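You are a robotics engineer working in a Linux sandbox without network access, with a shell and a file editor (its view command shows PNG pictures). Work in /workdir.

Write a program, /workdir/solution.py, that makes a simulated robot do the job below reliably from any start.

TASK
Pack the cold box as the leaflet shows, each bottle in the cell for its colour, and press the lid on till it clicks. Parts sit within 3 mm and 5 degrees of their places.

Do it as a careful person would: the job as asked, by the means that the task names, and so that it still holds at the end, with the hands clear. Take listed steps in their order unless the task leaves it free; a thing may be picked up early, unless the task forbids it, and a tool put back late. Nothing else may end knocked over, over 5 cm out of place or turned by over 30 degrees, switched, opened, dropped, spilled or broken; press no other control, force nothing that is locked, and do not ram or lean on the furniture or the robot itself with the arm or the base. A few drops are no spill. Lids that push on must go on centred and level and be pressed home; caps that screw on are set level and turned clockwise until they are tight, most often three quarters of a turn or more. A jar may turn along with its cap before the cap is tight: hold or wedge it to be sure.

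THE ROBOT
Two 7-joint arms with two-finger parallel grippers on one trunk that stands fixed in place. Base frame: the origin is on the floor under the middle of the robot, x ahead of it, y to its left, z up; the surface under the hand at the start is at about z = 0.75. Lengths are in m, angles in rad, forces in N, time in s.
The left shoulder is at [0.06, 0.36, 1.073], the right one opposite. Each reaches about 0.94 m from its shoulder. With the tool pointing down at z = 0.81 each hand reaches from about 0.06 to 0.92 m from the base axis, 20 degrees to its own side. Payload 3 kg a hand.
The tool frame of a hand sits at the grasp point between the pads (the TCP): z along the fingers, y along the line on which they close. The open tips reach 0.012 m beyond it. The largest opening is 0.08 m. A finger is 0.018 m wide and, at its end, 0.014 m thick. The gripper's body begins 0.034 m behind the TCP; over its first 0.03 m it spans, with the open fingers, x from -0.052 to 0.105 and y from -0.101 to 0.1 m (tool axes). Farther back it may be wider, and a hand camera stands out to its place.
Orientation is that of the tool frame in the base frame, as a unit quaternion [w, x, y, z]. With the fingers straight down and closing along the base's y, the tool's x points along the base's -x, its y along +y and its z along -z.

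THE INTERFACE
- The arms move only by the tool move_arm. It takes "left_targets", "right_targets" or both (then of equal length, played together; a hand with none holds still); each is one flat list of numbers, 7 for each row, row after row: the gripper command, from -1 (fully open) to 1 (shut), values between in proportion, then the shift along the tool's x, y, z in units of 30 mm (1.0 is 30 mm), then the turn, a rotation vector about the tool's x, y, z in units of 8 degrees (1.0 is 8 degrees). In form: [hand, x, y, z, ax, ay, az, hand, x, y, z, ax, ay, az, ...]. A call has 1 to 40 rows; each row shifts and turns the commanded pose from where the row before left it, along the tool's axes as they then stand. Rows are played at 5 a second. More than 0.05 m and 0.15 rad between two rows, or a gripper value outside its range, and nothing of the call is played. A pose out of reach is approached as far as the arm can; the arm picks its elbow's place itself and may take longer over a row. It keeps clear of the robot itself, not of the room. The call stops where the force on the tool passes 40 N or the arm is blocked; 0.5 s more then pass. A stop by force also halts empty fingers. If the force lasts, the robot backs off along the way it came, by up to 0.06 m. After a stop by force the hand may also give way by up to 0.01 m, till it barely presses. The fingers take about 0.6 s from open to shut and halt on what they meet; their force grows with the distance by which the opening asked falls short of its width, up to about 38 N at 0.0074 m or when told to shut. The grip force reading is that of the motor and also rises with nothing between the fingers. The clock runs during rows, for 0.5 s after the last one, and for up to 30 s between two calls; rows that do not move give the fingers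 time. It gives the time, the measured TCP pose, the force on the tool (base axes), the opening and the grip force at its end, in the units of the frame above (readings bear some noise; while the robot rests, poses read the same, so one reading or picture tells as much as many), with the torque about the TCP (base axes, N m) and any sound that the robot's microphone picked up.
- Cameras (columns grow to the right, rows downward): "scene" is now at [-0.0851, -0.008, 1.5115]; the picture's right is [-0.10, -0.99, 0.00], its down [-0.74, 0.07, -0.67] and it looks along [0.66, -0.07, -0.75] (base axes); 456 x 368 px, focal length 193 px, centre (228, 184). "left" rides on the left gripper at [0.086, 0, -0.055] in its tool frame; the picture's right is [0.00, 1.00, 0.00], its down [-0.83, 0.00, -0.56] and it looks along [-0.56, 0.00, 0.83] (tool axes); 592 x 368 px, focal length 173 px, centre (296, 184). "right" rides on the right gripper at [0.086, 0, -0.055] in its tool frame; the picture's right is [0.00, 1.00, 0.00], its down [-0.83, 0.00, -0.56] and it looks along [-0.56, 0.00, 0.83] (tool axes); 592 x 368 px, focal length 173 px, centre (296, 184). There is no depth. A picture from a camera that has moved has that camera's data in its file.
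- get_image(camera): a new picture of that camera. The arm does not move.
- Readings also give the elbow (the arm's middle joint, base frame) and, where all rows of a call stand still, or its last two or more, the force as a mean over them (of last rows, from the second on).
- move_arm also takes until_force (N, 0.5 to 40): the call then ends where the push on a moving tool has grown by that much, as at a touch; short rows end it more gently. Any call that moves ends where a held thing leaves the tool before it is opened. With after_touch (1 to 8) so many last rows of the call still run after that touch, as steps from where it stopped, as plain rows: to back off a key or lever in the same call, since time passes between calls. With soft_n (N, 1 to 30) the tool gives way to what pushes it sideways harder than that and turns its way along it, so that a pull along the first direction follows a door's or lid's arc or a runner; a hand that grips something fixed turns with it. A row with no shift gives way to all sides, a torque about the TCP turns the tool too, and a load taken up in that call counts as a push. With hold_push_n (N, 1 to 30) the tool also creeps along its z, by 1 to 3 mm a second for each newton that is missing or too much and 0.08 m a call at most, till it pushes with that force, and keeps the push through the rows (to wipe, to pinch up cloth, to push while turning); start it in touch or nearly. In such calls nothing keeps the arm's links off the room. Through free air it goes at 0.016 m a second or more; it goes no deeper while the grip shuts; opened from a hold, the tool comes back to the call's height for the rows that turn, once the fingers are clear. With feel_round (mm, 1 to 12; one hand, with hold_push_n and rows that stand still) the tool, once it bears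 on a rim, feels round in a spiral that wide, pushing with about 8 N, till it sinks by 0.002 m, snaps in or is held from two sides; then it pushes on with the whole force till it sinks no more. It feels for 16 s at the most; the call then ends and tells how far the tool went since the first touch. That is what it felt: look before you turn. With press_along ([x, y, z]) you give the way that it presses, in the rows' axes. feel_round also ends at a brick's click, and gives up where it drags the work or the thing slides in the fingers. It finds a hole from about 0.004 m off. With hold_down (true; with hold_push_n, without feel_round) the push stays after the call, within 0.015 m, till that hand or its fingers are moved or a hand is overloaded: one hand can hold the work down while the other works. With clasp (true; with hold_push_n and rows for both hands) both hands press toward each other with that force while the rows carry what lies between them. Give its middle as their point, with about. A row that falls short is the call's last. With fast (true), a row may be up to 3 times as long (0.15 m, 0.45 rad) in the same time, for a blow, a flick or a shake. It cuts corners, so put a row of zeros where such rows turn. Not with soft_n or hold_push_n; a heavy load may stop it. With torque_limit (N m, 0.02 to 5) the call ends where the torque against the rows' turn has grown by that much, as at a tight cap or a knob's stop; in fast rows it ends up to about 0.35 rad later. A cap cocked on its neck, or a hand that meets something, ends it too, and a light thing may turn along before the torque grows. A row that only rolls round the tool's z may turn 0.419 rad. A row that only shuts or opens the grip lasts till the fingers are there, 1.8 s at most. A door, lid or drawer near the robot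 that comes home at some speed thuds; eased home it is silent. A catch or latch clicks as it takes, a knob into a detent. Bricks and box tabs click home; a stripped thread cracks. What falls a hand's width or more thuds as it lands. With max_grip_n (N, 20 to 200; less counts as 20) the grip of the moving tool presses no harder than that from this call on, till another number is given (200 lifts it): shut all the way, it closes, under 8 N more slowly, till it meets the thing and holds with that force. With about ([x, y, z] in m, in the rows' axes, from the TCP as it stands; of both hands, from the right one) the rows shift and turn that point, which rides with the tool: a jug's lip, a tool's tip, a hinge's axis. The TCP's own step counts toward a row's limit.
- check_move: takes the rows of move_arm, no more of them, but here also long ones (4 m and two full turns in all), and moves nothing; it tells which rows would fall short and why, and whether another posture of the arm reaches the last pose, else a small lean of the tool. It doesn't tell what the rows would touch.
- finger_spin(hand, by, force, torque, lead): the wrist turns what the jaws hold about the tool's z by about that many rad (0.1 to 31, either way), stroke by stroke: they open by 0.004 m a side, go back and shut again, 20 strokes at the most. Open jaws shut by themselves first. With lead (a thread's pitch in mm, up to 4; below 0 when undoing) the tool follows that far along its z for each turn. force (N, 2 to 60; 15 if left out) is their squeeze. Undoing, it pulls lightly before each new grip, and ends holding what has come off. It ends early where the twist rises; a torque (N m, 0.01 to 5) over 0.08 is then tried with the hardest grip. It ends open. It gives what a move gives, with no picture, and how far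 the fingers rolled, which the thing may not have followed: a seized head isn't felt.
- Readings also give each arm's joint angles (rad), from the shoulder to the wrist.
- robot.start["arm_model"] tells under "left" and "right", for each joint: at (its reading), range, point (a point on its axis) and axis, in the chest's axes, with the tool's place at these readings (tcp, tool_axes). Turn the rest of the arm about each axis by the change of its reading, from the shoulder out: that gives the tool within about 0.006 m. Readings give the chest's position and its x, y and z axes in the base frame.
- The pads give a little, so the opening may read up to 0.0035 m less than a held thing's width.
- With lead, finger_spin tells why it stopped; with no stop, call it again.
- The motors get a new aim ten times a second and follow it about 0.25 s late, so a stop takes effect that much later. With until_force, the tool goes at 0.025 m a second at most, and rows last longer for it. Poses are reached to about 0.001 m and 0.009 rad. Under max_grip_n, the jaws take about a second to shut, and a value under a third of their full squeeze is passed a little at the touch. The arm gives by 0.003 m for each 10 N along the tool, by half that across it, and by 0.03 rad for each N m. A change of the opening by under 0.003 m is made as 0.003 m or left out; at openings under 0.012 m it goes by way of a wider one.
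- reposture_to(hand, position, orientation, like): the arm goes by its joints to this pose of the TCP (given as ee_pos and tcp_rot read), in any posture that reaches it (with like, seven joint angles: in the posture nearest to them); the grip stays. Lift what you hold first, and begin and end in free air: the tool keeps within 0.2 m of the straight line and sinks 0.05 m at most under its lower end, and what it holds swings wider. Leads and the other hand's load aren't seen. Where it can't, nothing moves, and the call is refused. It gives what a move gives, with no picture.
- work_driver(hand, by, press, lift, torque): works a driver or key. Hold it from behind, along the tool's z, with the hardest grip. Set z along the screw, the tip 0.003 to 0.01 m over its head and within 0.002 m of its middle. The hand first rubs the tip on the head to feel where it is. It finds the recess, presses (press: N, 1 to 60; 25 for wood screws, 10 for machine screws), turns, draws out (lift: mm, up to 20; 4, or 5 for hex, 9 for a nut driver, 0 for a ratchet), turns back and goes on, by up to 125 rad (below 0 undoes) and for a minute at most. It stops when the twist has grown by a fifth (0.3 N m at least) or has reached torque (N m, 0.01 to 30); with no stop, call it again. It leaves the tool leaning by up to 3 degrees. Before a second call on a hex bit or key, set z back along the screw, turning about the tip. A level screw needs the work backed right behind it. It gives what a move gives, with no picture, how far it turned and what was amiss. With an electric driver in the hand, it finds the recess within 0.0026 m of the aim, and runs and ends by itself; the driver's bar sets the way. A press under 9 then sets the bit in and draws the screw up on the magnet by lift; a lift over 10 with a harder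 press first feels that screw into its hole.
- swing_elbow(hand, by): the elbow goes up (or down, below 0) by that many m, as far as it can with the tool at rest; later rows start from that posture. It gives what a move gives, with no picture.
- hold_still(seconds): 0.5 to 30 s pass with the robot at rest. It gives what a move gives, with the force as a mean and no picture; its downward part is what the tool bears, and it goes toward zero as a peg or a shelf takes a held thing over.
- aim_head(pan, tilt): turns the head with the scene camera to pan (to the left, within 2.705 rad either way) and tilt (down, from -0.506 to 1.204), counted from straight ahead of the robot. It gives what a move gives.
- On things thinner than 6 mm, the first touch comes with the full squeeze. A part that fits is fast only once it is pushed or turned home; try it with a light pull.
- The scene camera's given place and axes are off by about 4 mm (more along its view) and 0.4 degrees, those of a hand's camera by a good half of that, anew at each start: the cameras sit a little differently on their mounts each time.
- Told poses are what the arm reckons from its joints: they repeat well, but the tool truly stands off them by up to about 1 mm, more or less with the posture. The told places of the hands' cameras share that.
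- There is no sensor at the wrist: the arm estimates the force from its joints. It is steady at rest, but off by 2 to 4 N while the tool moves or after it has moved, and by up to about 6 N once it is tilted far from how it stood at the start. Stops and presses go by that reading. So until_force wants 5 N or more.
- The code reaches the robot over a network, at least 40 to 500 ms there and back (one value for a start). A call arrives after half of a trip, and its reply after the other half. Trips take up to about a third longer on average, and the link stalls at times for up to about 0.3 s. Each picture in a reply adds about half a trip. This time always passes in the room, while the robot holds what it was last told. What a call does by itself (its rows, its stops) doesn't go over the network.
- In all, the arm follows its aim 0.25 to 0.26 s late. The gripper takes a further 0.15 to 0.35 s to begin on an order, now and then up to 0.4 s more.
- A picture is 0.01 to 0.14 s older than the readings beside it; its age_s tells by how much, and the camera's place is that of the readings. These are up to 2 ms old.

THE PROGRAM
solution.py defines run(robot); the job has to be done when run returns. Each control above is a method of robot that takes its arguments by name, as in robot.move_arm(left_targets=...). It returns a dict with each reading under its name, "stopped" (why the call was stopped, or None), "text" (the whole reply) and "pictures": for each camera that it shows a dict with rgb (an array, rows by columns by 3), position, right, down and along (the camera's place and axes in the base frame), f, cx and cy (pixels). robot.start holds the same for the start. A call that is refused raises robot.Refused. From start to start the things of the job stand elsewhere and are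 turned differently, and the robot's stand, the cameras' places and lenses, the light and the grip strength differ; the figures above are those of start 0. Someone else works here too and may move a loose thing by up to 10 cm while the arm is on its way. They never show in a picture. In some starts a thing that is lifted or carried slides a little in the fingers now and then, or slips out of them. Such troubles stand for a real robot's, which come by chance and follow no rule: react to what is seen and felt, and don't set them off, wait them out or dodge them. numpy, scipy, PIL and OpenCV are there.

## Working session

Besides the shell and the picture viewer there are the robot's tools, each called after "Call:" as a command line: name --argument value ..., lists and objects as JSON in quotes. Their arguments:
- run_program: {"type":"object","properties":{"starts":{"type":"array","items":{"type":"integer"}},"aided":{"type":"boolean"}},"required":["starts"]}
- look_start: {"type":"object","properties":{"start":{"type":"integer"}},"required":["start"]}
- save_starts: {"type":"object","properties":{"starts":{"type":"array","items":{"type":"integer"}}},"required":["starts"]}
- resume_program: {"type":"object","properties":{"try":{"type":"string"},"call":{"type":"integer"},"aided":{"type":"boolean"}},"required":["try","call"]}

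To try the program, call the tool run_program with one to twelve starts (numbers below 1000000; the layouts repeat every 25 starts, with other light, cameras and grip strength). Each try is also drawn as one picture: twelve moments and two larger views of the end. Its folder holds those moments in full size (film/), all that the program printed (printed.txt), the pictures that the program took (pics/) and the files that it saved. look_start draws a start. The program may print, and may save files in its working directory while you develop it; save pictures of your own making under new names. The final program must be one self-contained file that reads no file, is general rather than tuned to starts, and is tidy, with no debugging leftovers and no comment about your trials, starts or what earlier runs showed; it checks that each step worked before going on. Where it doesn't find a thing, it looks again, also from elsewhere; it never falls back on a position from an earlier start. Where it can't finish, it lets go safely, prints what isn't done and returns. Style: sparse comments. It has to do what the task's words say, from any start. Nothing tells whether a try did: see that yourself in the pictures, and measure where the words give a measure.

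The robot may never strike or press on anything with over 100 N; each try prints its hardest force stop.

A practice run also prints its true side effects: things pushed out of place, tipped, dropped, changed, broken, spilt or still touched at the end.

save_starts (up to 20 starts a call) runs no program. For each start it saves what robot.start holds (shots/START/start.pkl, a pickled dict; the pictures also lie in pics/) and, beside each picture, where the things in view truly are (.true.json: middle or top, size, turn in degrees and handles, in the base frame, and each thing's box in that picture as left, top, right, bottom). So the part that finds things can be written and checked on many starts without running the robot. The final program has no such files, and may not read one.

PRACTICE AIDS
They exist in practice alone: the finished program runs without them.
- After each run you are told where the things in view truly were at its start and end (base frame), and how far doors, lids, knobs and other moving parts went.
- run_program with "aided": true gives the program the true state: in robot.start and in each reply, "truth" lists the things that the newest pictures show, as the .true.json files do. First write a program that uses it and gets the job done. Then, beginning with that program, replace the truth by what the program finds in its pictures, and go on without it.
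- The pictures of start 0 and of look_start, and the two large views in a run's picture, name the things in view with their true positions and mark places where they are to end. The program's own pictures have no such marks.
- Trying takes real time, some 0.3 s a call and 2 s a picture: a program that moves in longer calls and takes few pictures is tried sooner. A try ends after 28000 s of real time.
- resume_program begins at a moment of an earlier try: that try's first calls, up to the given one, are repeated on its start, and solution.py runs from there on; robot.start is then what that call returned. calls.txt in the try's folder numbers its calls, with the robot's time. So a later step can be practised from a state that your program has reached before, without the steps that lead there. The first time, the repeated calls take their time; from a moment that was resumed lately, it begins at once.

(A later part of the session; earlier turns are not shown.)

```bash
cd /workdir/dev; cat p5_find.py p6_bench.py
```

```text
# ---------------------------------------------------------------- finding things

def in_sight(view, points, things):
    """The pixels of points, and which of them are in the picture with none of the things in the way."""
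    pixels = view.project(points)
    seen = View.sample(view.usable, pixels) > 0.99
    for thing in things:
        if thing.kind != 'backdrop' and seen.any():
            seen[seen] = ~hidden(view.eye[:3, 3], points[seen], thing.solids(), -0.001)
    return pixels, seen


def calibrate(box, views, things):
    """Learns a hand camera's mount from its views of the box, and returns the fit of the box."""
    camera = views[0].camera
    camera.mount, camera.known = np.eye(4), False
    spread = (0.008, 0.008, 0.003, 0.002, 0.002, 0.015)
    guess = max((Fit(box.shape, box.at, spread, [v], things) for v in views), key=lambda f: f.match).at
    apart = []
    for view in views:
        fit = best_fit(box.shape, [guess, box.at], spread, [view], things)
        apart.append(fit.at @ inv(view.eye @ twist(fit.x[12:18]) @ inv(view.eye) @ fit.at) @ fit.at)
    guess = flat(*guess[:2, 3], TABLE + BOARD_THICK, yaw_of(guess))
    for height in (0.02, 0.0006):
        fit = Fit(box.shape, guess, (0.01, 0.01, height, 0.001, 0.001, 0.03), views, things, apart=apart)
        dev('calib', height, fit.match, fit.x[2] * 1e3, fit.x[6:12] * 1e3)  #DEV
        camera.mount, apart = fit.mount, [fit.at] * len(views)
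        if abs(fit.moved[2]) > 0.006:
            break
    camera.known = True
    learn_white(camera, box, views)
    return fit


def learn_white(camera, box, views):
    """Takes the camera's colour cast from the white box."""
    rim = np.vstack([np.linspace(a, b, 20) for a, b in outline(0.122, 0.0545, RIM)])
    shades = []
    for view in views:
        pixels, seen = in_sight(view, carry(box.at, rim), [])
        shades += [s for s in View.sample(view.rgb, pixels)[seen] if s.min() > 25 and s.max() < 245]
    if len(shades) > 10:
        white = np.median(shades / np.mean(shades, axis=1, keepdims=True), axis=0)
        camera.gains = np.clip(1 / white, 0.75, 1.3).astype(np.float32)


def edge_picture(view, slack):
    """For each of eight directions, where the picture has an edge that runs so, give or take some pixels."""
    smooth = cv2.GaussianBlur(view.rgb, (0, 0), 0.7)
    gx, gy = (cv2.Sobel(smooth, -1, *order, scale=1 / 8) for order in ((1, 0), (0, 1)))
    xx, yy, xy = (gx * gx).sum(2), (gy * gy).sum(2), (gx * gy).sum(2)
    strength = ramp(np.hypot(xx - yy, 2 * xy) ** 0.25, 1.0, 2.4) * view.usable
    runs = np.arctan2(2 * xy, xx - yy) / 2 + np.pi / 2
    layers = [strength * ramp(np.abs(wrap(2 * (runs - k * np.pi / 8))) / 2, 0.4, 0.25) for k in range(8)]
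    layers = np.stack([cv2.GaussianBlur(cv2.dilate(layer.astype(np.float32), np.ones((slack, slack))), (0, 0), 1.2)
                       for layer in layers], 2)
    return layers - 0.7 * layers.mean(2, keepdims=True)


def search_edges(lines, face, colour, plane, z, yaws, views, count, allowed):
    """The places on the plane where the views best show these lines, and this colour at the face's points."""
    lines = np.array(lines, float)
    pieces = np.maximum(1, np.linalg.norm(lines[:, 1] - lines[:, 0], axis=1) // 0.04).astype(int)
    points = np.vstack([np.linspace(a, b, 2 * n + 1)[1::2] for (a, b), n in zip(lines, pieces)])
    ways = np.repeat(unit(lines[:, 1] - lines[:, 0]), pieces, axis=0)
    cells = plane.points(z)[allowed]
    total, shown, coloured, looked = np.zeros((4, len(yaws), len(cells)))
    for view in views:
        picture, tint, eye = edge_picture(view, 5), view.colours()[colour], inv(view.eye)
        origins = carry(eye, cells).astype(np.float32)[:, None]
        for k, yaw in enumerate(yaws):
            axes = (eye @ plane.frame @ flat(0, 0, 0, yaw))[:3, :3].T
            local = origins + (np.vstack([points, face]) @ axes).astype(np.float32)
            col, row = np.moveaxis(np.clip(view.pixels(local), 0, view.size - 1).astype(int), -1, 0)
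            n, along = len(points), (ways @ axes).astype(np.float32)
            run = along[:, :2] * local[:, :n, 2:] - local[:, :n, :2] * along[:, 2:]
            layer = np.round(np.arctan2(run[..., 1], run[..., 0]) * 8 / np.pi).astype(int) % 8
            total[k] += picture[row[:, :n], col[:, :n], layer].mean(1)
            shown[k] += view.usable[row[:, :n], col[:, :n]].mean(1)
            coloured[k] += tint[row[:, n:], col[:, n:]].mean(1)
            looked[k] += view.usable[row[:, n:], col[:, n:]].mean(1)
    scores = np.full((len(yaws), *allowed.shape), -9.0)
    scores[:, allowed] = total / (shown + 0.5) + 0.6 * coloured / (looked + 0.5)
    return [T for _, T in plane.peaks(scores, yaws, z, count, 0.025)]


def find_leaflet(board, views, things):
    plane, shape = Plane(board.at, -0.6, 0.7, 0.1, 0.45, 0.012), SHAPES['leaflet']
    face = carry(SLANT, np.insert(patch(-0.19, 0.19, -0.14, 0.14, 0.093), 2, 0, axis=1))
    guesses = search_edges(shape.lines, face, 'white', plane, -BOARD_THICK, np.radians(np.arange(-24, 25, 4)), views, 4,
                           np.ones(plane.x.shape, bool))
    return best_fit(shape, guesses, (0.012, 0.012, 0.002, 0.015, 0.003, 0.04), views, things)


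# Where the leaflet's two bottle steps draw the left, middle and right bottle: across and up the sheet.
DRAWN_ROWS = ((1, ((-0.065, -0.016), (-0.0515, -0.019), (-0.038, -0.022))),
              (-1, ((0.0345, -0.023), (0.048, -0.026), (0.061, -0.029))))


def read_leaflet(leaflet, view):
    """The bottles as (column, row, colour) in the leaflet's order; None where that isn't clear."""
    maps, cells = view.colours(pale=0.8), []
    spot, shifts = patch(-0.003, 0.003, -0.005, 0.005, 0.001), patch(-0.005, 0.005, -0.005, 0.005, 0.001)
    for row, drawn in DRAWN_ROWS:
        points = shifts[:, None, None] + np.array(drawn)[:, None] + spot
        pixels = view.project(carry(leaflet.at @ SLANT, np.insert(points, 2, 0, axis=3)))
        shares = np.stack([View.sample(maps[c], pixels).mean(2) for c in FLAVOURS], 2)
        ranked = np.sort(shares, axis=2)
        lead = ranked[..., -1] - ranked[..., -2]
        best = lead.sum(1).argmax()
        dev('read', shifts[best] * 1e3, lead[best] * 10)  #DEV
        if lead[best].min() < 0.3:
            return None
        cells += [(column, row, FLAVOURS[k]) for column, k in zip((-1, 0, 1), shares[best].argmax(1))]
    return cells


def find_lid(board, views, things):
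    plane = Plane(board.at, -0.55, 0.55, -0.25, 0.2, 0.008)
    allowed = (np.abs(plane.x) > 0.19) | (np.abs(plane.y) > 0.12)
    for view in views:
        allowed &= View.sample(view.usable, view.project(plane.points(LID_BODY))) > 0
    if not allowed.any():
        return None
    lines = outline(0.1342, 0.0666, LID_BODY) + outline(0.1342, 0.0666, 0) + outline(0.0444, 0.0126, LID_TOP)
    face = np.insert(patch(-0.11, 0.11, -0.045, 0.045, 0.044), 2, LID_BODY, axis=1)
    guesses = search_edges(lines, face, 'white', plane, 0, np.radians(np.arange(0, 180, 5)), views, 5, allowed)
    return best_fit(SHAPES['lid'], guesses, (0.01, 0.01, 0.004, 0.03, 0.03, 0.08), views, things)


def support(board, point):
    """The height of the board or the table at a point, in the box frame."""
    x, y, _ = np.moveaxis(carry(inv(board.at), point), -1, 0)
    x0, x1, y0, y1 = BOARD_SPAN
    return np.where((x > x0) & (x < x1) & (y > y0) & (y < y1), 0, -BOARD_THICK)


def levelled(T):
    """The same pose of a round thing, spun so that its y axis is level."""
    axis = T[:3, 2]
    return pose(T[:3, 3], turn([0, 0, np.arctan2(axis[1], axis[0])]) @ turn([0, tilt_of(T), 0]))


BOTTLE_CORE = np.array([(0, 0, z) for z in (0.008, 0.025, 0.045, 0.062, 0.075, 0.086)]
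                       + [(r * np.cos(a), r * np.sin(a), z) for r, z in ((0.015, 0.01), (0.015, 0.055), (0.009, 0.085))
                          for a in np.arange(4) * np.pi / 2])


def colour_volumes(plane, heights, views, things):
    """For each bottle colour, how well all views agree that a cell is filled with it."""
    points = np.stack([plane.points(z) for z in heights]).reshape(-1, 3)
    maps = [view.colours() for view in views]
    pixels = [view.project(points) for view in views]
    votes = {c: np.array([View.sample(m[c], p) for m, p in zip(maps, pixels)]) for c in (*FLAVOURS, 'white')}
    coloured = sum(votes[c] for c in FLAVOURS)
    likely = coloured.sum(0) > 0.9
    seen = np.zeros(coloured.shape, bool)
    seen[:, likely] = [in_sight(view, points[likely], things)[1] for view in views]
    volumes = {}
    for colour in FLAVOURS:
        weight = seen * np.clip(1 - 0.7 * (coloured - votes[colour]) - 0.4 * votes['white'], 0, 1)
        volumes[colour] = ((weight * votes[colour]).sum(0) / (weight.sum(0) + 0.4)).reshape(len(heights), *plane.x.shape)
    return volumes


def find_bottles(board, views, things, wanted):
    """Bottles of the wanted colours that stand, lean or lie among the other things, the clearest first."""
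    plane = Plane(board.at, -0.6, 0.7, -0.27, 0.25, 0.006)
    heights = np.arange(-0.006, 0.1, plane.cell)
    volumes = colour_volumes(plane, heights, views, things)
    stances = [np.eye(3)] + [turn([0, 0, yaw]) @ turn([0, tilt, 0]) for tilt in np.radians((30, 45, 60, 75, 90))
                             for yaw in np.arange(24) * np.pi / 12]
    shape, corner = SHAPES['bottle'], np.array([plane.x[0, 0], plane.y[0, 0], heights[0]])
    cells = np.stack(np.meshgrid(heights, plane.y[:, 0], plane.x[0], indexing='ij')[::-1], -1)
    wanted, found = list(wanted), []

    def candidates(colour):
        volume = volumes[colour]
        rows, cols = np.nonzero(volume[2:10].max(0) > 0.45)
        spots = np.c_[plane.x[rows, cols], plane.y[rows, cols], np.zeros(len(rows))]
        options = []
        for axes in stances if len(spots) else []:
            feet = spots - axes @ shape.middle
            feet[:, 2] = support(board, carry(board.at, feet * 0.5 + spots * 0.5)) + 0.0211 * np.hypot(*axes[:2, 2])
            index = np.round((feet[:, None] + BOTTLE_CORE @ axes.T - corner) / plane.cell).astype(int)[..., ::-1]
            scores = volume[tuple(np.moveaxis(np.clip(index, 0, np.array(volume.shape) - 1), -1, 0))].mean(1)
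            options.append((scores.max() + 0.04 * (axes[2, 2] == 1), board.at @ pose(feet[scores.argmax()], axes)))
        return sorted(options, key=lambda o: -o[0])

    while wanted:
        colour, options = max(((c, candidates(c)) for c in set(wanted)), key=lambda o: o[1][0][0] if o[1] else 0)
        if not options or options[0][0] < 0.45:
            break
        middle = carry(options[0][1], shape.middle)
        guesses = [T for score, T in options if score > 0.8 * options[0][0]
                   and np.linalg.norm(carry(T, shape.middle) - middle) < 0.04][:5]
        fit = max((fit_bottle(T, board, views, things + found, 0.005) for T in guesses), key=lambda f: f.merit)
        bottle = Thing('bottle', fit.at, colour)
        dev('bottle', colour, options[0][0], fit.match, carry(inv(board.at), bottle.middle()) * 1e3, np.degrees(tilt_of(fit.at)))  #DEV
        local = carry(inv(inv(board.at) @ fit.at), cells) - shape.middle
        for volume in volumes.values():
            volume[(np.hypot(local[..., 0], local[..., 1]) < 0.026) & (np.abs(local[..., 2]) < 0.052)] = 0
        if fit.match > 0.3:
            found.append(bottle)
            wanted.remove(colour)
    return found


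def fit_bottle(guess, board, views, things, spread):
    """Fits a loose bottle; one that comes out about upright is taken to stand on the board or the table."""
    shape = SHAPES['bottle']
    if tilt_of(guess) > 0.15:
        fit = Fit(shape, guess, (spread, spread, spread, 25 * spread, 25 * spread, 0), views, things)
        if tilt_of(fit.at) > 0.25:
            fit.at = levelled(fit.at)
            return fit
        guess = fit.at
    x, y, _ = carry(inv(board.at), carry(guess, shape.middle))
    standing = board.at @ flat(x, y, support(board, guess[:3, 3]))
    return Fit(shape, standing, (spread, spread, 0.001, 0.01, 0.01, 0), views, things)


# ---------------------------------------------------------------- the workplace

# Places on the board to look at: x, y, distance, heading and slant.
BOTTLE_SIGHTS = [(0.2, -0.06, 0.3, 1.1, 0.3), (0.3, 0, 0.38, 1.57, 0.6), (0.42, -0.05, 0.3, 2.4, 0.35),
                 (0.3, 0.07, 0.28, 1.57, 0.1)]
FURTHER_SIGHTS = [[(0.5, 0, 0.3, 1.57, 0.2), (0.35, -0.15, 0.28, 2.6, 0.1), (0.1, -0.1, 0.3, 2.6, 0.3)],
                  [(-0.1, -0.1, 0.32, 1.57, 0.3), (-0.3, -0.05, 0.32, 2.6, 0.4), (-0.25, 0, 0.35, 1.57, 0.6)]]
LID_SIGHTS = [[(-0.31, -0.06, 0.3, 1.7, 0.45), (-0.31, -0.06, 0.28, 2.8, 0.45)],
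              [(-0.25, -0.06, 0.4, 2.2, 0.7), (-0.25, -0.06, 0.4, 1.4, 0.4)],
              [(0.3, -0.05, 0.4, 1.57, 0.4), (0.2, -0.05, 0.4, 2.4, 0.4)]]


class Bench:
    """What the robot knows of the things in front of it, and how it moves and looks among them."""

    def __init__(self, robot):
        self.robot = robot
        self.arms = [Arm(robot, side) for side in ('left', 'right')]
        self.head = Camera('scene')
        self.things = []
        self.box = self.board = self.backdrop = self.leaflet = None

    def others(self, *left_out):
        return [t for t in self.things if t not in left_out]

    def place_of(self, x, y, z=0.0, yaw=0.0):
        return self.board.at @ flat(x, y, z, yaw)

    def nearest_arm(self, point):
        return min(self.arms, key=lambda arm: abs(np.linalg.norm((point - arm.shoulder)[:2]) - 0.5))

    def route(self, arm, goal):
        points = hand_points(arm.width)
        if arm.load:
            points = np.vstack([points, carry(arm.hold, arm.load.shape.hull)])
        return find_route(arm, arm.aim, goal, points, self.others(arm.load))

    def follow(self, arm, stops):
        """Travels along a route, with the other arm out of the way."""
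        for other in self.arms:
            if other is not arm and not other.parked:
                self.park(other)
        arm.parked = False
        stopped = arm.move(*stops)
        if stopped or arm.short_of(stops[-1]):
            raise Trouble(f'the {arm.side} hand did not get through ({stopped or "out of reach"})')

    def travel(self, arm, goal):
        stops = self.route(arm, goal)
        if stops is None:
            raise Trouble(f'no free way for the {arm.side} hand')
        self.follow(arm, stops)

    def park(self, arm):
        way = 0.6 * arm.sign
        home = pose(arm.shoulder + (0.38 * np.cos(way), 0.38 * np.sin(way), 0), tool_axes(way))
        arm.move(*(self.route(arm, home) or [raised(arm.aim, max(0, home[2, 3] - arm.aim[2, 3])), home]))
        arm.parked = True

    def snap(self, arm):
        view = View(self.robot.get_image(camera=arm.side)['pictures'][arm.side], arm.camera, arm.opening)
        dev_keep(view)  #DEV
        return view

    def look(self, arm, point, distance, heading, slant):
        """A list with a view of the point, or an empty one where the arm has no way to look there."""
        points, tried = hand_points(arm.width), 0
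        for T in viewpoints(arm, point, distance, heading, slant):
            if clearance([T], points, self.things) > 0.035 and arm_clearance(arm, [T], self.things) > 0.035:
                stops, tried = self.route(arm, T), tried + 1
                if stops:
                    self.follow(arm, stops)
                    return [self.snap(arm)]
                if tried > 6:
                    break
        return []

    def look_round(self, arm, sights):
        """Views of places on the board, each given as x, y, distance, heading and slant."""
        return [view for x, y, distance, heading, slant in sights for view in
                self.look(arm, self.place_of(x, y, 0.04)[:3, 3], distance, yaw_of(self.board.at) + heading, slant)]

    def start_views(self):
        pictures = self.robot.start['pictures']
        return [View(pictures['scene'], self.head)] + [View(pictures[a.side], a.camera, a.opening) for a in self.arms]

    def locate_board(self):
        views = self.start_views()
        for pan in (0.0, 0.5, -0.5, 1.0, None):
            (score, guess), *_ = find_board(views, TABLE)
            fit = Fit(SHAPES['box'], guess, (0.012, 0.012, 0.001, 0, 0, 0.025), views)
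            dev('board', score, fit.match)  #DEV
            if score > 1.2:
                self.box, self.board, self.backdrop = (Thing(k, fit.at) for k in ('box', 'board', 'backdrop'))
                self.things = [self.box, self.board, self.backdrop]
                return
            if pan is not None:
                for arm in self.arms:
                    if not arm.parked:
                        self.park(arm)
                self.robot.aim_head(pan=pan, tilt=0.75)
                views.append(View(self.robot.get_image(camera='scene')['pictures']['scene'], self.head))
        raise Trouble('the box is not in sight')

    def get_ready(self, arm):
        """Calibrates the arm's camera on the box, unless that is done. Returns the views that it took."""
        views = []
        middle = self.box.middle()
        for sights in (((-0.8, 0.24, 0.5), (0, 0.34, 0.5), (0.8, 0.24, 0.5)), ((0.4, 0.3, 0.3), (-0.4, 0.3, 0.7))):
            if arm.camera.known:
                break
            for aside, distance, slant in sights:
                views += self.look(arm, middle, distance, arm.bearing(middle) + aside, slant)
            if len(views) > 1:
                fit = calibrate(self.box, views, self.others(self.box))
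                arm.camera.known = fit.match > 0.6
                if arm.camera.known:
                    self.box.at = fit.at
        if not arm.camera.known:
            raise Trouble(f'the {arm.side} camera does not make out the box')
        return views

    def survey(self):
        """Finds everything, and returns the leaflet's cells for the bottles."""
        self.locate_board()
        unseen = Thing('leaflet', self.place_of(0.35, 0.18))
        self.things.append(unseen)
        arm = self.nearest_arm(self.place_of(0.3, 0)[:3, 3])
        views = self.get_ready(arm)
        self.board.at = self.backdrop.at = self.box.at
        self.things += [Thing(kind, self.place_of(x, y, 0, yaw)) for kind, x, y, yaw in HOLDERS]
        views += self.look_round(arm, BOTTLE_SIGHTS)
        self.things.remove(unseen)
        cells = self.study_leaflet(arm, views)
        self.seek_bottles([colour for *_, colour in cells], views)
        self.seek_lid()
        return cells

    def study_leaflet(self, arm, views):
        for distance, aside in ((0.2, 0), (0.17, 0.3), (0.25, -0.3)):
            fit = find_leaflet(self.board, views, self.others(self.leaflet))
            self.leaflet = self.leaflet or Thing('leaflet', fit.at)
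            self.leaflet.at, self.things = fit.at, self.others(self.leaflet) + [self.leaflet]
            steps = carry(fit.at @ SLANT, (0, -0.02, 0))
            for view in self.look(arm, steps, distance, yaw_of(fit.at) + np.pi / 2 + aside, 0.85):
                views.append(view)
                self.leaflet.at = Fit(self.leaflet.shape, fit.at, (0.004, 0.004, 0.003, 0.02, 0.003, 0.02), views[-4:],
                                      self.others(self.leaflet)).at
                cells = read_leaflet(self.leaflet, view)
                if cells:
                    return cells
        raise Trouble('the leaflet cannot be read')

    def loose(self, name):
        return [t for t in self.things if name in (t.name, t.kind) and not t.packed]

    def seek_bottles(self, wanted, views=()):
        """Adds bottles of the wanted colours to the things, looking from more places while one is missing."""
        wanted, views = list(wanted), list(views)
        for sights in ([] if views else BOTTLE_SIGHTS, *FURTHER_SIGHTS):
            if sights:
                arm = self.nearest_arm(self.place_of(*sights[0][:2])[:3, 3])
                views += self.get_ready(arm) + self.look_round(arm, sights)
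            for bottle in find_bottles(self.board, views, self.things, wanted):
                self.things.append(bottle)
                wanted.remove(bottle.colour)
            if not wanted:
                return
        raise Trouble(f'a {wanted[0]} bottle is not in sight')

    def seek_lid(self):
        for sights in LID_SIGHTS:
            arm = self.nearest_arm(self.place_of(*sights[0][:2])[:3, 3])
            self.get_ready(arm)
            fit = find_lid(self.board, self.look_round(arm, sights), self.things)
            if fit and fit.match > 0.6:
                dev('lid', fit.match, carry(inv(self.board.at), fit.at[:3, 3]) * 1e3, np.degrees(yaw_of(inv(self.board.at) @ fit.at)))  #DEV
                self.things.append(Thing('lid', fit.at))
                return
        raise Trouble('the lid is not in sight')
```

```bash
cd /workdir/dev; cat p7_hand.py devhead.py e5.py lab.py mv.py t1.py build.sh
```

```text
# ---------------------------------------------------------------- handling

class Fitting:
    """How a part goes in: how high over its place it meets the first tight spot, and how well it must be aimed."""

    def __init__(self, entry, aim):
        self.entry, self.aim = entry, aim


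FITTINGS = {'long divider': Fitting(RIB - FLOOR, 0.0003), 'short divider': Fitting(RIM - FLOOR, 0.0005),
            'ice pack': Fitting(RIM - FLOOR, 0.0005), 'logger': Fitting(RIB - FLOOR, 0.0004),
            'bottle': Fitting(RIM - FLOOR, 0.001), 'lid': Fitting(RIM - SHOULDER, 0.0005)}
HOVER = 0.055


def descent(T, *legs):
    """Poses straight down from T; each leg is a distance and the length of its rows."""
    depths = [0.0]
    for distance, step in legs:
        if distance > 0:
            depths += list(depths[-1] + np.linspace(0, distance, int(np.ceil(distance / step)) + 1)[1:])
    return [raised(T, -d) for d in depths[1:]]


class Handler(Bench):
    """Picks things up, carries them and puts them in."""

    def refit(self, thing, views):
        """Measures a resting thing anew."""
        others = self.others(thing)
        if thing.kind == 'bottle':
            return fit_bottle(thing.at, self.board, views, others, 0.002)
        if thing.kind == 'lid':
            return Fit(thing.shape, thing.at, (0.003, 0.003, 0.001, 0.01, 0.01, 0.02), views, others)
        return Fit(thing.shape, thing.at, (0.002, 0.0015, 0.0007, 0.02, 0.01, 0.012), views, others)

    def settle(self, arm, goal, points, tolerance, tries=7):
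        """Nudges the tool till these points of it stand over their places at the goal."""
        random = np.random.default_rng(1)
        for k in range(tries):
            miss = carry(goal, points) - carry(arm.at, points)
            if np.abs(miss[:, :2] @ self.box.at[:2, :2]).max() < tolerance * (1 + 0.1 * k) and abs(miss[0, 2]) < 0.0015:
                break
            off = untwist(inv(arm.at) @ goal)
            arm.play([shifted(arm.aim @ twist(0.7 * off), random.normal(0, 1, 3) * (0.0001, 0.0001, 0.0003))])
        dev('settle', k, (carry(goal, points) - carry(arm.at, points))[:2] @ self.box.at[:3, :3] * 1e3)  #DEV

    def pick(self, plan):
        arm, thing, grips = plan.arm, plan.thing, GRIPS[plan.thing.kind]
        self.get_ready(arm)
        arm.width = grips.width + 2 * grips.gape
        views = []
        if 'divider' in thing.kind:
            views = self.look(arm, thing.middle(), 0.17, yaw_of(self.board.at) + np.pi / 2, 0.7)
        self.travel(arm, raised(plan.grasp(), HOVER))
        before = plan.grasp()
        fit = self.refit(thing, views + [self.snap(arm)])
        dev('refit', thing.name, fit.match, fit.count, fit.moved * 1e3)  #DEV
        if fit.match < 0.45:
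            raise Trouble(f'the {thing.name} is not where it was')
        thing.at = fit.at
        plan.face(before)
        grasp = plan.grasp()
        arm.move(raised(grasp, 0.022))
        if arm.play(descent(raised(grasp, 0.022), (0.022, 0.005)), until_force=8):
            arm.move(raised(arm.at, HOVER))
            raise Trouble(f'the fingers met something at the {thing.name}')
        self.settle(arm, grasp, np.zeros((1, 3)), 0.0007, 3)
        thing.at = thing.at @ plan.spin
        local = inv(thing.at) @ arm.at
        arm.hold = inv(pose(local[:3, 3] * (1, 0, 1), tool_axes(0, np.arctan2(local[0, 2], -local[2, 2]))))
        plan.hold = arm.hold
        arm.jaws(0)
        dev('shut', arm.opening * 1e3, arm.reply[arm.side + '_finger_force'], arm.force)  #DEV
        if not -0.005 < arm.opening - grips.width < 0.003:
            arm.jaws(grips.width + 2 * grips.gape)
            arm.move(raised(arm.at, HOVER))
            raise Trouble(f'the fingers missed the {thing.name}')
        arm.load = thing
        stopped = arm.play([raised(arm.aim, h) for h in (0.005, 0.015, 0.03, 0.05)])
        if stopped:
            raise Trouble(f'the {thing.name} did not come up ({stopped})')

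    def gauge(self, plan):
        """Measures how the load sits in the fingers, and the box with it, in one picture."""
        arm, thing = plan.arm, plan.thing
        view = self.snap(arm)
        fit = Fit(thing.shape, view.tool @ plan.hold, (0.0005, 0.0007, 0.0005, 0.005, 0.004, 0.005), [view], jitter=0)
        wide = Fit(thing.shape, view.tool @ plan.hold, (0.005, 0.0007, 0.005, 0.005, 0.08, 0.005), [view], jitter=0)
        dev('wide', wide.merit - fit.merit, wide.moved * 1e3, wide.doubt * 1e3)  #DEV
        thing.at, arm.hold = fit.at, inv(view.tool) @ fit.at
        box = Fit(self.box.shape, self.box.at, (0.0015, 0.0015, 0.001, 0.003, 0.003, 0.005), [view], self.others(self.box), 0)
        dev('gauge', fit.match, fit.count, fit.moved * 1e3, 'box', box.match, box.count, box.moved * 1e3)  #DEV
        if box.match > 0.5 and box.count > 80:
            self.box.at = box.at

    def insert(self, plan, cell):
        """Puts the load into its cell, given in the box frame."""
        arm, thing, fitting = plan.arm, plan.thing, FITTINGS[plan.thing.kind]

        def tool(height):
            return raised(self.box.at @ cell, height) @ inv(arm.hold)

        self.travel(arm, tool(fitting.entry + 0.014))
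        self.gauge(plan)
        arm.move(tool(fitting.entry + 0.004))
        self.gauge(plan)
        feet = carry(arm.hold, [thing.shape.hull.min(0) * (1, 0, 0), thing.shape.hull.max(0) * (1, 0, 0)])
        self.settle(arm, tool(fitting.entry + 0.004), feet, fitting.aim)

        def height():
            return arm.at[2, 3] - tool(0)[2, 3]

        def lower(force):
            way = height() - (plan.drop or -0.003)
            first = min(way, 0.018)
            last = min(way - first, 0.007)
            arm.play(descent(arm.aim, (first, 0.0015), (way - first - last, 0.005), (last, 0.0018)), until_force=force)
            dev('down', force, (inv(self.box.at @ cell) @ arm.at @ arm.hold)[:3, 3] * 1e3, arm.force)  #DEV
            return height() < plan.drop + 0.003

        if not (lower(7) or lower(14) or lower(14)):
            self.snap(arm)  #DEV
            arm.play([arm.aim] * 5, hold_push_n=10, feel_round=4, press_along=[float(v) for v in -arm.aim[2, :3]])
            dev('felt', height() * 1e3)  #DEV
            if height() > plan.drop + 0.003 and not lower(14):
                raise Trouble(f'the {thing.name} does not go in')
        if thing.kind == 'lid':  #DEV
            arm.play(descent(arm.aim, (0.014, 0.001)), until_force=35); dev('press', height() * 1e3, arm.force, arm.reply['text'][-300:])  #DEV
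        arm.jaws(GRIPS[thing.kind].width + 2 * LET_GO)
        arm.load, thing.at, thing.packed = None, self.box.at @ cell, True
        arm.play([raised(arm.aim, h) for h in (0.006, 0.015, 0.03, 0.055)])
        view = self.snap(arm)
        fit = Fit(thing.shape, thing.at, (0.002, 0.002, 0.004, 0.02, 0.02, 0.02), [view], self.others(thing))
        dev('check', thing.name, fit.match, fit.count, fit.moved * 1e3, fit.doubt * 1e3)  #DEV

    def pack(self, name, cells):
        plan = None
        for thing in self.loose(name):
            plan = plan_carry(thing, [(self.box.at @ c, 0) for c in cells], self.arms, self.things,
                              plan.cost if plan else np.inf) or plan
        if plan is None:
            raise Trouble(f'no grip on the {name}')
        dev('PLAN', name, plan.arm.side, plan.style[:3, 3] * 1e3, np.degrees(np.arctan2(plan.style[0, 2], -plan.style[2, 2])), plan.drop, plan.cost)  #DEV
        cell = inv(self.box.at) @ plan.target
        self.pick(plan)
        self.insert(plan, cell)
        return min(cells, key=lambda c: np.linalg.norm(c[:3, 3] - cell[:3, 3]))



# ---- development only
import pickle as _pk, time as _tm
_kept = []
_robot = []
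def _fmt(v):
    if isinstance(v, (float, np.floating)): return '%.3g' % v
    if isinstance(v, np.ndarray): return '[' + ' '.join('%.1f' % x if abs(x) < 1000 else '%.0f' % x for x in v.ravel()) + ']'
    return str(v)
def dev(*a):
    t = max([getattr(r, 'clock', 0) for r in _robot] + [0])
    with open('log.txt', 'a') as f: f.write('%5.1f #%d v%d ' % (t, _robot[0].n if _robot else 0, len(_kept) - 1) + ' '.join(_fmt(v) for v in a) + '\n')
def dev_keep(view):
    r = _robot[0].last_pic
    p = r['pictures'][view.camera.name]
    _pk.dump(dict(picture=p, name=view.camera.name, opening=view.opening, truth=r.get('truth'), mount=view.camera.mount, gains=view.camera.gains,
                  things=[(t.kind, t.at, t.colour, t.packed) for t in _robot[0].bench.things] if _robot[0].bench else []), open('v%03d.pkl' % len(_kept), 'wb'))
    _kept.append(1)
class Rec:
    def __init__(s, r): s.r = r; s.start = r.start; s.Refused = r.Refused; s.clock = 0; s.n = 0; s.bench = None; s.keys = set(); _robot.append(s)
    def __getattr__(s, k):
        f = getattr(s.r, k)
        def g(**kw):
            out = f(**kw); s.n += 1
            s.clock = out.get('clock', s.clock)
            if k == 'get_image': s.last_pic = out
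            if out.get('stopped') and 'as much as was asked' not in out['stopped']: dev('STOP', out['stopped'][:200])
            for key in out:
                if key not in s.start and key not in s.keys and 'stopped in' not in key and 'mean force' not in key: s.keys.add(key); dev('KEY', key, str(out[key])[:200])
                if 'sound' in key or 'heard' in key: dev('SOUND', key, out[key])
            return out
        return g
def run(robot):
    import traceback
    robot = Rec(robot); b = Handler(robot); robot.bench = b
    ins = b.insert
    def insert(plan, cell):
        if plan.thing.kind == 'short divider' and not hasattr(b, 'shown') and abs(b.box.at[0, 3] - 0.645) < 0.01:
            b.shown = 1; a = plan.arm; o = [x for x in b.arms if x is not a][0]
            b.travel(a, pose((0.5, 0.0, 0.98), tool_axes(0))); m = (a.at @ a.hold @ pose((0, 0, 0.02)))[:3, 3]
            R = tool_axes(-o.sign * 1.57, 0.5); o.move(pose(m + (0, o.sign * 0.17, 0.07) - R @ EYE[:3, 3] + (0, o.sign * 0.06, 0.03), R)); b.snap(o); dev('other view'); b.park(o)
        ins(plan, cell)
    b.insert = insert
    try:
        cells = b.survey()
        b.pack('long divider', [flat(0, 0, FLOOR)])
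        for x in (-1, 1): b.pack('short divider', [flat(x * SLOT_X, 0, FLOOR, np.pi / 2)])
        for x in (-1, 1): b.pack('ice pack', [flat(x * POCKET_X, 0, FLOOR, np.pi / 2)])
        b.pack('logger', [flat(*HOLE, FLOOR)])
        for c, r, colour in cells: b.pack(colour + ' bottle', [flat(c * CELL_X, r * CELL_Y, FLOOR)])
        b.pack('lid', [flat(0, 0, SHOULDER)])
    except Exception:
        dev(traceback.format_exc()[-600:])
"""dev: load the parts into one namespace"""
import glob,pickle,json,sys,time
for f in sorted(glob.glob('/workdir/dev/p[0-9]_*.py')): exec(compile(open(f).read(),f,'exec'))
from meas import tile
def truth(i):
    t={}
    for c in ['scene','right','left']:
        for x in json.load(open(f'/workdir/shots/{i%25}/pics/000_{c}.true.json'))['things']: t[(x['name'],tuple(x['centre']))]=x
    return list(t.values())
def true_box(i):
    T=truth(i); b=[x for x in T if x['name']=='cold box']
    if b: return flat(*b[0]['centre'][:2],.759,np.radians(b[0]['yaw']))
    b=[x for x in T if x['name']=='long divider'][0]; return flat(*b['centre'][:2],.759,np.radians(b['yaw']))@pose((.03,.124,0))
def overlay(view,things,others=(),s=3,crop=True):
    im=cv2.resize(np.clip(view.rgb[...,::-1],0,255).astype(np.uint8),None,fx=s,fy=s,interpolation=cv2.INTER_CUBIC); allp=[]
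    for t in things:
        _,px,_=visible_edges(view,view.eye,t.shape,t.at,[o for o in others if o is not t and o.kind!='backdrop']); allp.append(px)
        for a in px: cv2.circle(im,(int(a[0]*s),int(a[1]*s)),1,(0,0,255) if t.colour not in('pink','orange') else (255,255,0),-1)
    allp=np.vstack(allp) if allp else []
    if crop and len(allp):
        lo=np.maximum((allp.min(0)-12)*s,0).astype(int); hi=((allp.max(0)+12)*s).astype(int); im=im[lo[1]:hi[1],lo[0]:hi[0]]
    return im[::-1,::-1] if view.opening is not None else im

class FakeRobot:
    def __init__(s,i): s.start=pickle.load(open(f'/workdir/shots/{i}/start.pkl','rb'))
def true_things(i,T=None,B=None):
    B=true_box(i) if B is None else B; out=[Thing('box',B),Thing('board',B),Thing('backdrop',B)]
    for x in (T or truth(i)):
        n=x['name']; c=np.array(x['centre']); y=np.radians(x.get('yaw',0)); t=np.radians(x.get('tilt',0))
        if 'bottle' in n:
            R=np.eye(3)
            if t>.1:
                d=yaw_of(B)+np.pi/2
                R=turn([0,0,d])@turn([0,t,0])
            out.append(Thing('bottle',pose(c-R[:,2]*.046,R),n.split()[0]))
        elif 'lid' in n: out.append(Thing('lid',flat(c[0],c[1],c[2]-.036,y)))
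        elif 'leaflet' in n: out.append(Thing('leaflet',flat(c[0],c[1],.75,yaw_of(B))))
    for n,x,y,yaw in HOLDERS: out.append(Thing(n,B@flat(x,y,0,yaw)))
    return out

np.set_printoptions(suppress=True,linewidth=200)
def dev(*a):
    if VERB: print('   ',*[('%.3g'%v if isinstance(v,(float,np.floating)) else v.round(1) if isinstance(v,np.ndarray) else v) for v in a])
VERB=True
def load_run(run,ks=None,calibrated=False):
    d=glob.glob('/workdir/runs/'+run)[0]; cams={n:Camera(n) for n in('left','right','scene')}; V=[]
    for f in ([d+'/v%03d.pkl'%k for k in ks] if ks is not None else sorted(glob.glob(d+'/v*.pkl'))):
        p=pickle.load(open(f,'rb')); v=View(p['picture'],cams[p['name']],p['opening']); v.truth=p['truth']; V.append(v)
        v.things=[]
        for k,at,c,pk in p['things']: t=Thing(k,at,c); t.packed=pk; v.things.append(t)
        if calibrated: v.camera.mount=p['mount']; v.camera.gains=p['gains']; v.camera.known=True
    return V
import sys,pickle,cv2,numpy as np,glob
run,s,cols=sys.argv[1],float(sys.argv[2]),int(sys.argv[3])
d=glob.glob('/workdir/runs/'+run)[0]
fs=[d+'/v%03d.pkl'%int(k) for k in sys.argv[4:]] or sorted(glob.glob(d+'/v*.pkl'))
ims=[]
for f in fs:
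    i=np.ascontiguousarray(pickle.load(open(f,'rb'))['picture']['rgb'][::-1,::-1,::-1]); i=cv2.resize(i,None,fx=s,fy=s,interpolation=cv2.INTER_CUBIC if s>1 else cv2.INTER_AREA)
    cv2.putText(i,f[-7:-4],(3,14),0,.5,(0,0,255),1); ims.append(i)
while len(ims)%cols: ims.append(ims[0]*0)
cv2.imwrite('/workdir/v/a.png',np.vstack([np.hstack(ims[i:i+cols]) for i in range(0,len(ims),cols)]))
from lab import *
def desc(p,B):
    if p is None: return 'NONE'
    lean=np.degrees(np.arctan2(p.style[0,2],-p.style[2,2]))
    return '%s x%d z%.0f l%.0f d%.0f c%.1f'%(p.arm.side[0],p.style[0,3]*1e3,p.style[2,3]*1e3,lean,p.drop*1e3,p.cost)
for i in map(int,sys.argv[1:]):
    r=FakeRobot(i); arms=[Arm(r,'left'),Arm(r,'right')]; W=true_things(i); B=W[0].at; t0=time.time(); out=[]
    jobs=[('long divider',flat(0,0,FLOOR)),('short divider',flat(-SLOT_X,0,FLOOR,np.pi/2)),('short divider',flat(SLOT_X,0,FLOOR,np.pi/2)),('ice pack',flat(-POCKET_X,0,FLOOR,np.pi/2)),('ice pack',flat(POCKET_X,0,FLOOR,np.pi/2)),('logger',flat(*HOLE,FLOOR))]
    jobs+=[(c+' bottle',flat(x*CELL_X,y*CELL_Y,FLOOR)) for y,row in((1,('pink','yellow','green')),(-1,('yellow','green','pink'))) for x,c in zip((-1,0,1),row)]+[('lid',flat(0,0,SHOULDER))]
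    for n,T in jobs:
        c=[t for t in W if t.name==n and not t.packed]
        ps=[p for p in (plan_carry(t,[(B@T,0)],arms,W) for t in c) if p]
        p=min(ps,key=lambda p:p.cost) if ps else None
        t=p.thing if p else c[0]
        out.append(n[:5]+('*%d'%np.degrees(tilt_of(t.at)) if tilt_of(t.at)>.1 else '')+':'+desc(p,B)); t.at=B@T; t.packed=True
    print(i,'%.0fs'%(time.time()-t0),' | '.join(out))
#!/bin/bash
# build.sh [extra files]: development build; build.sh final: tidy build
cd /workdir/dev
if [ "$1" = final ]; then cat p[0-9]_*.py | grep -v '#DEV$' | sed -e :a -e '/^\n*$/{$d;N;ba' -e '}' > ../solution.py; else cat p[0-9]_*.py devhead.py "$@" > ../solution.py; fi
python -m py_compile ../solution.py && rm -rf ../__pycache__; wc -l ../solution.py
```

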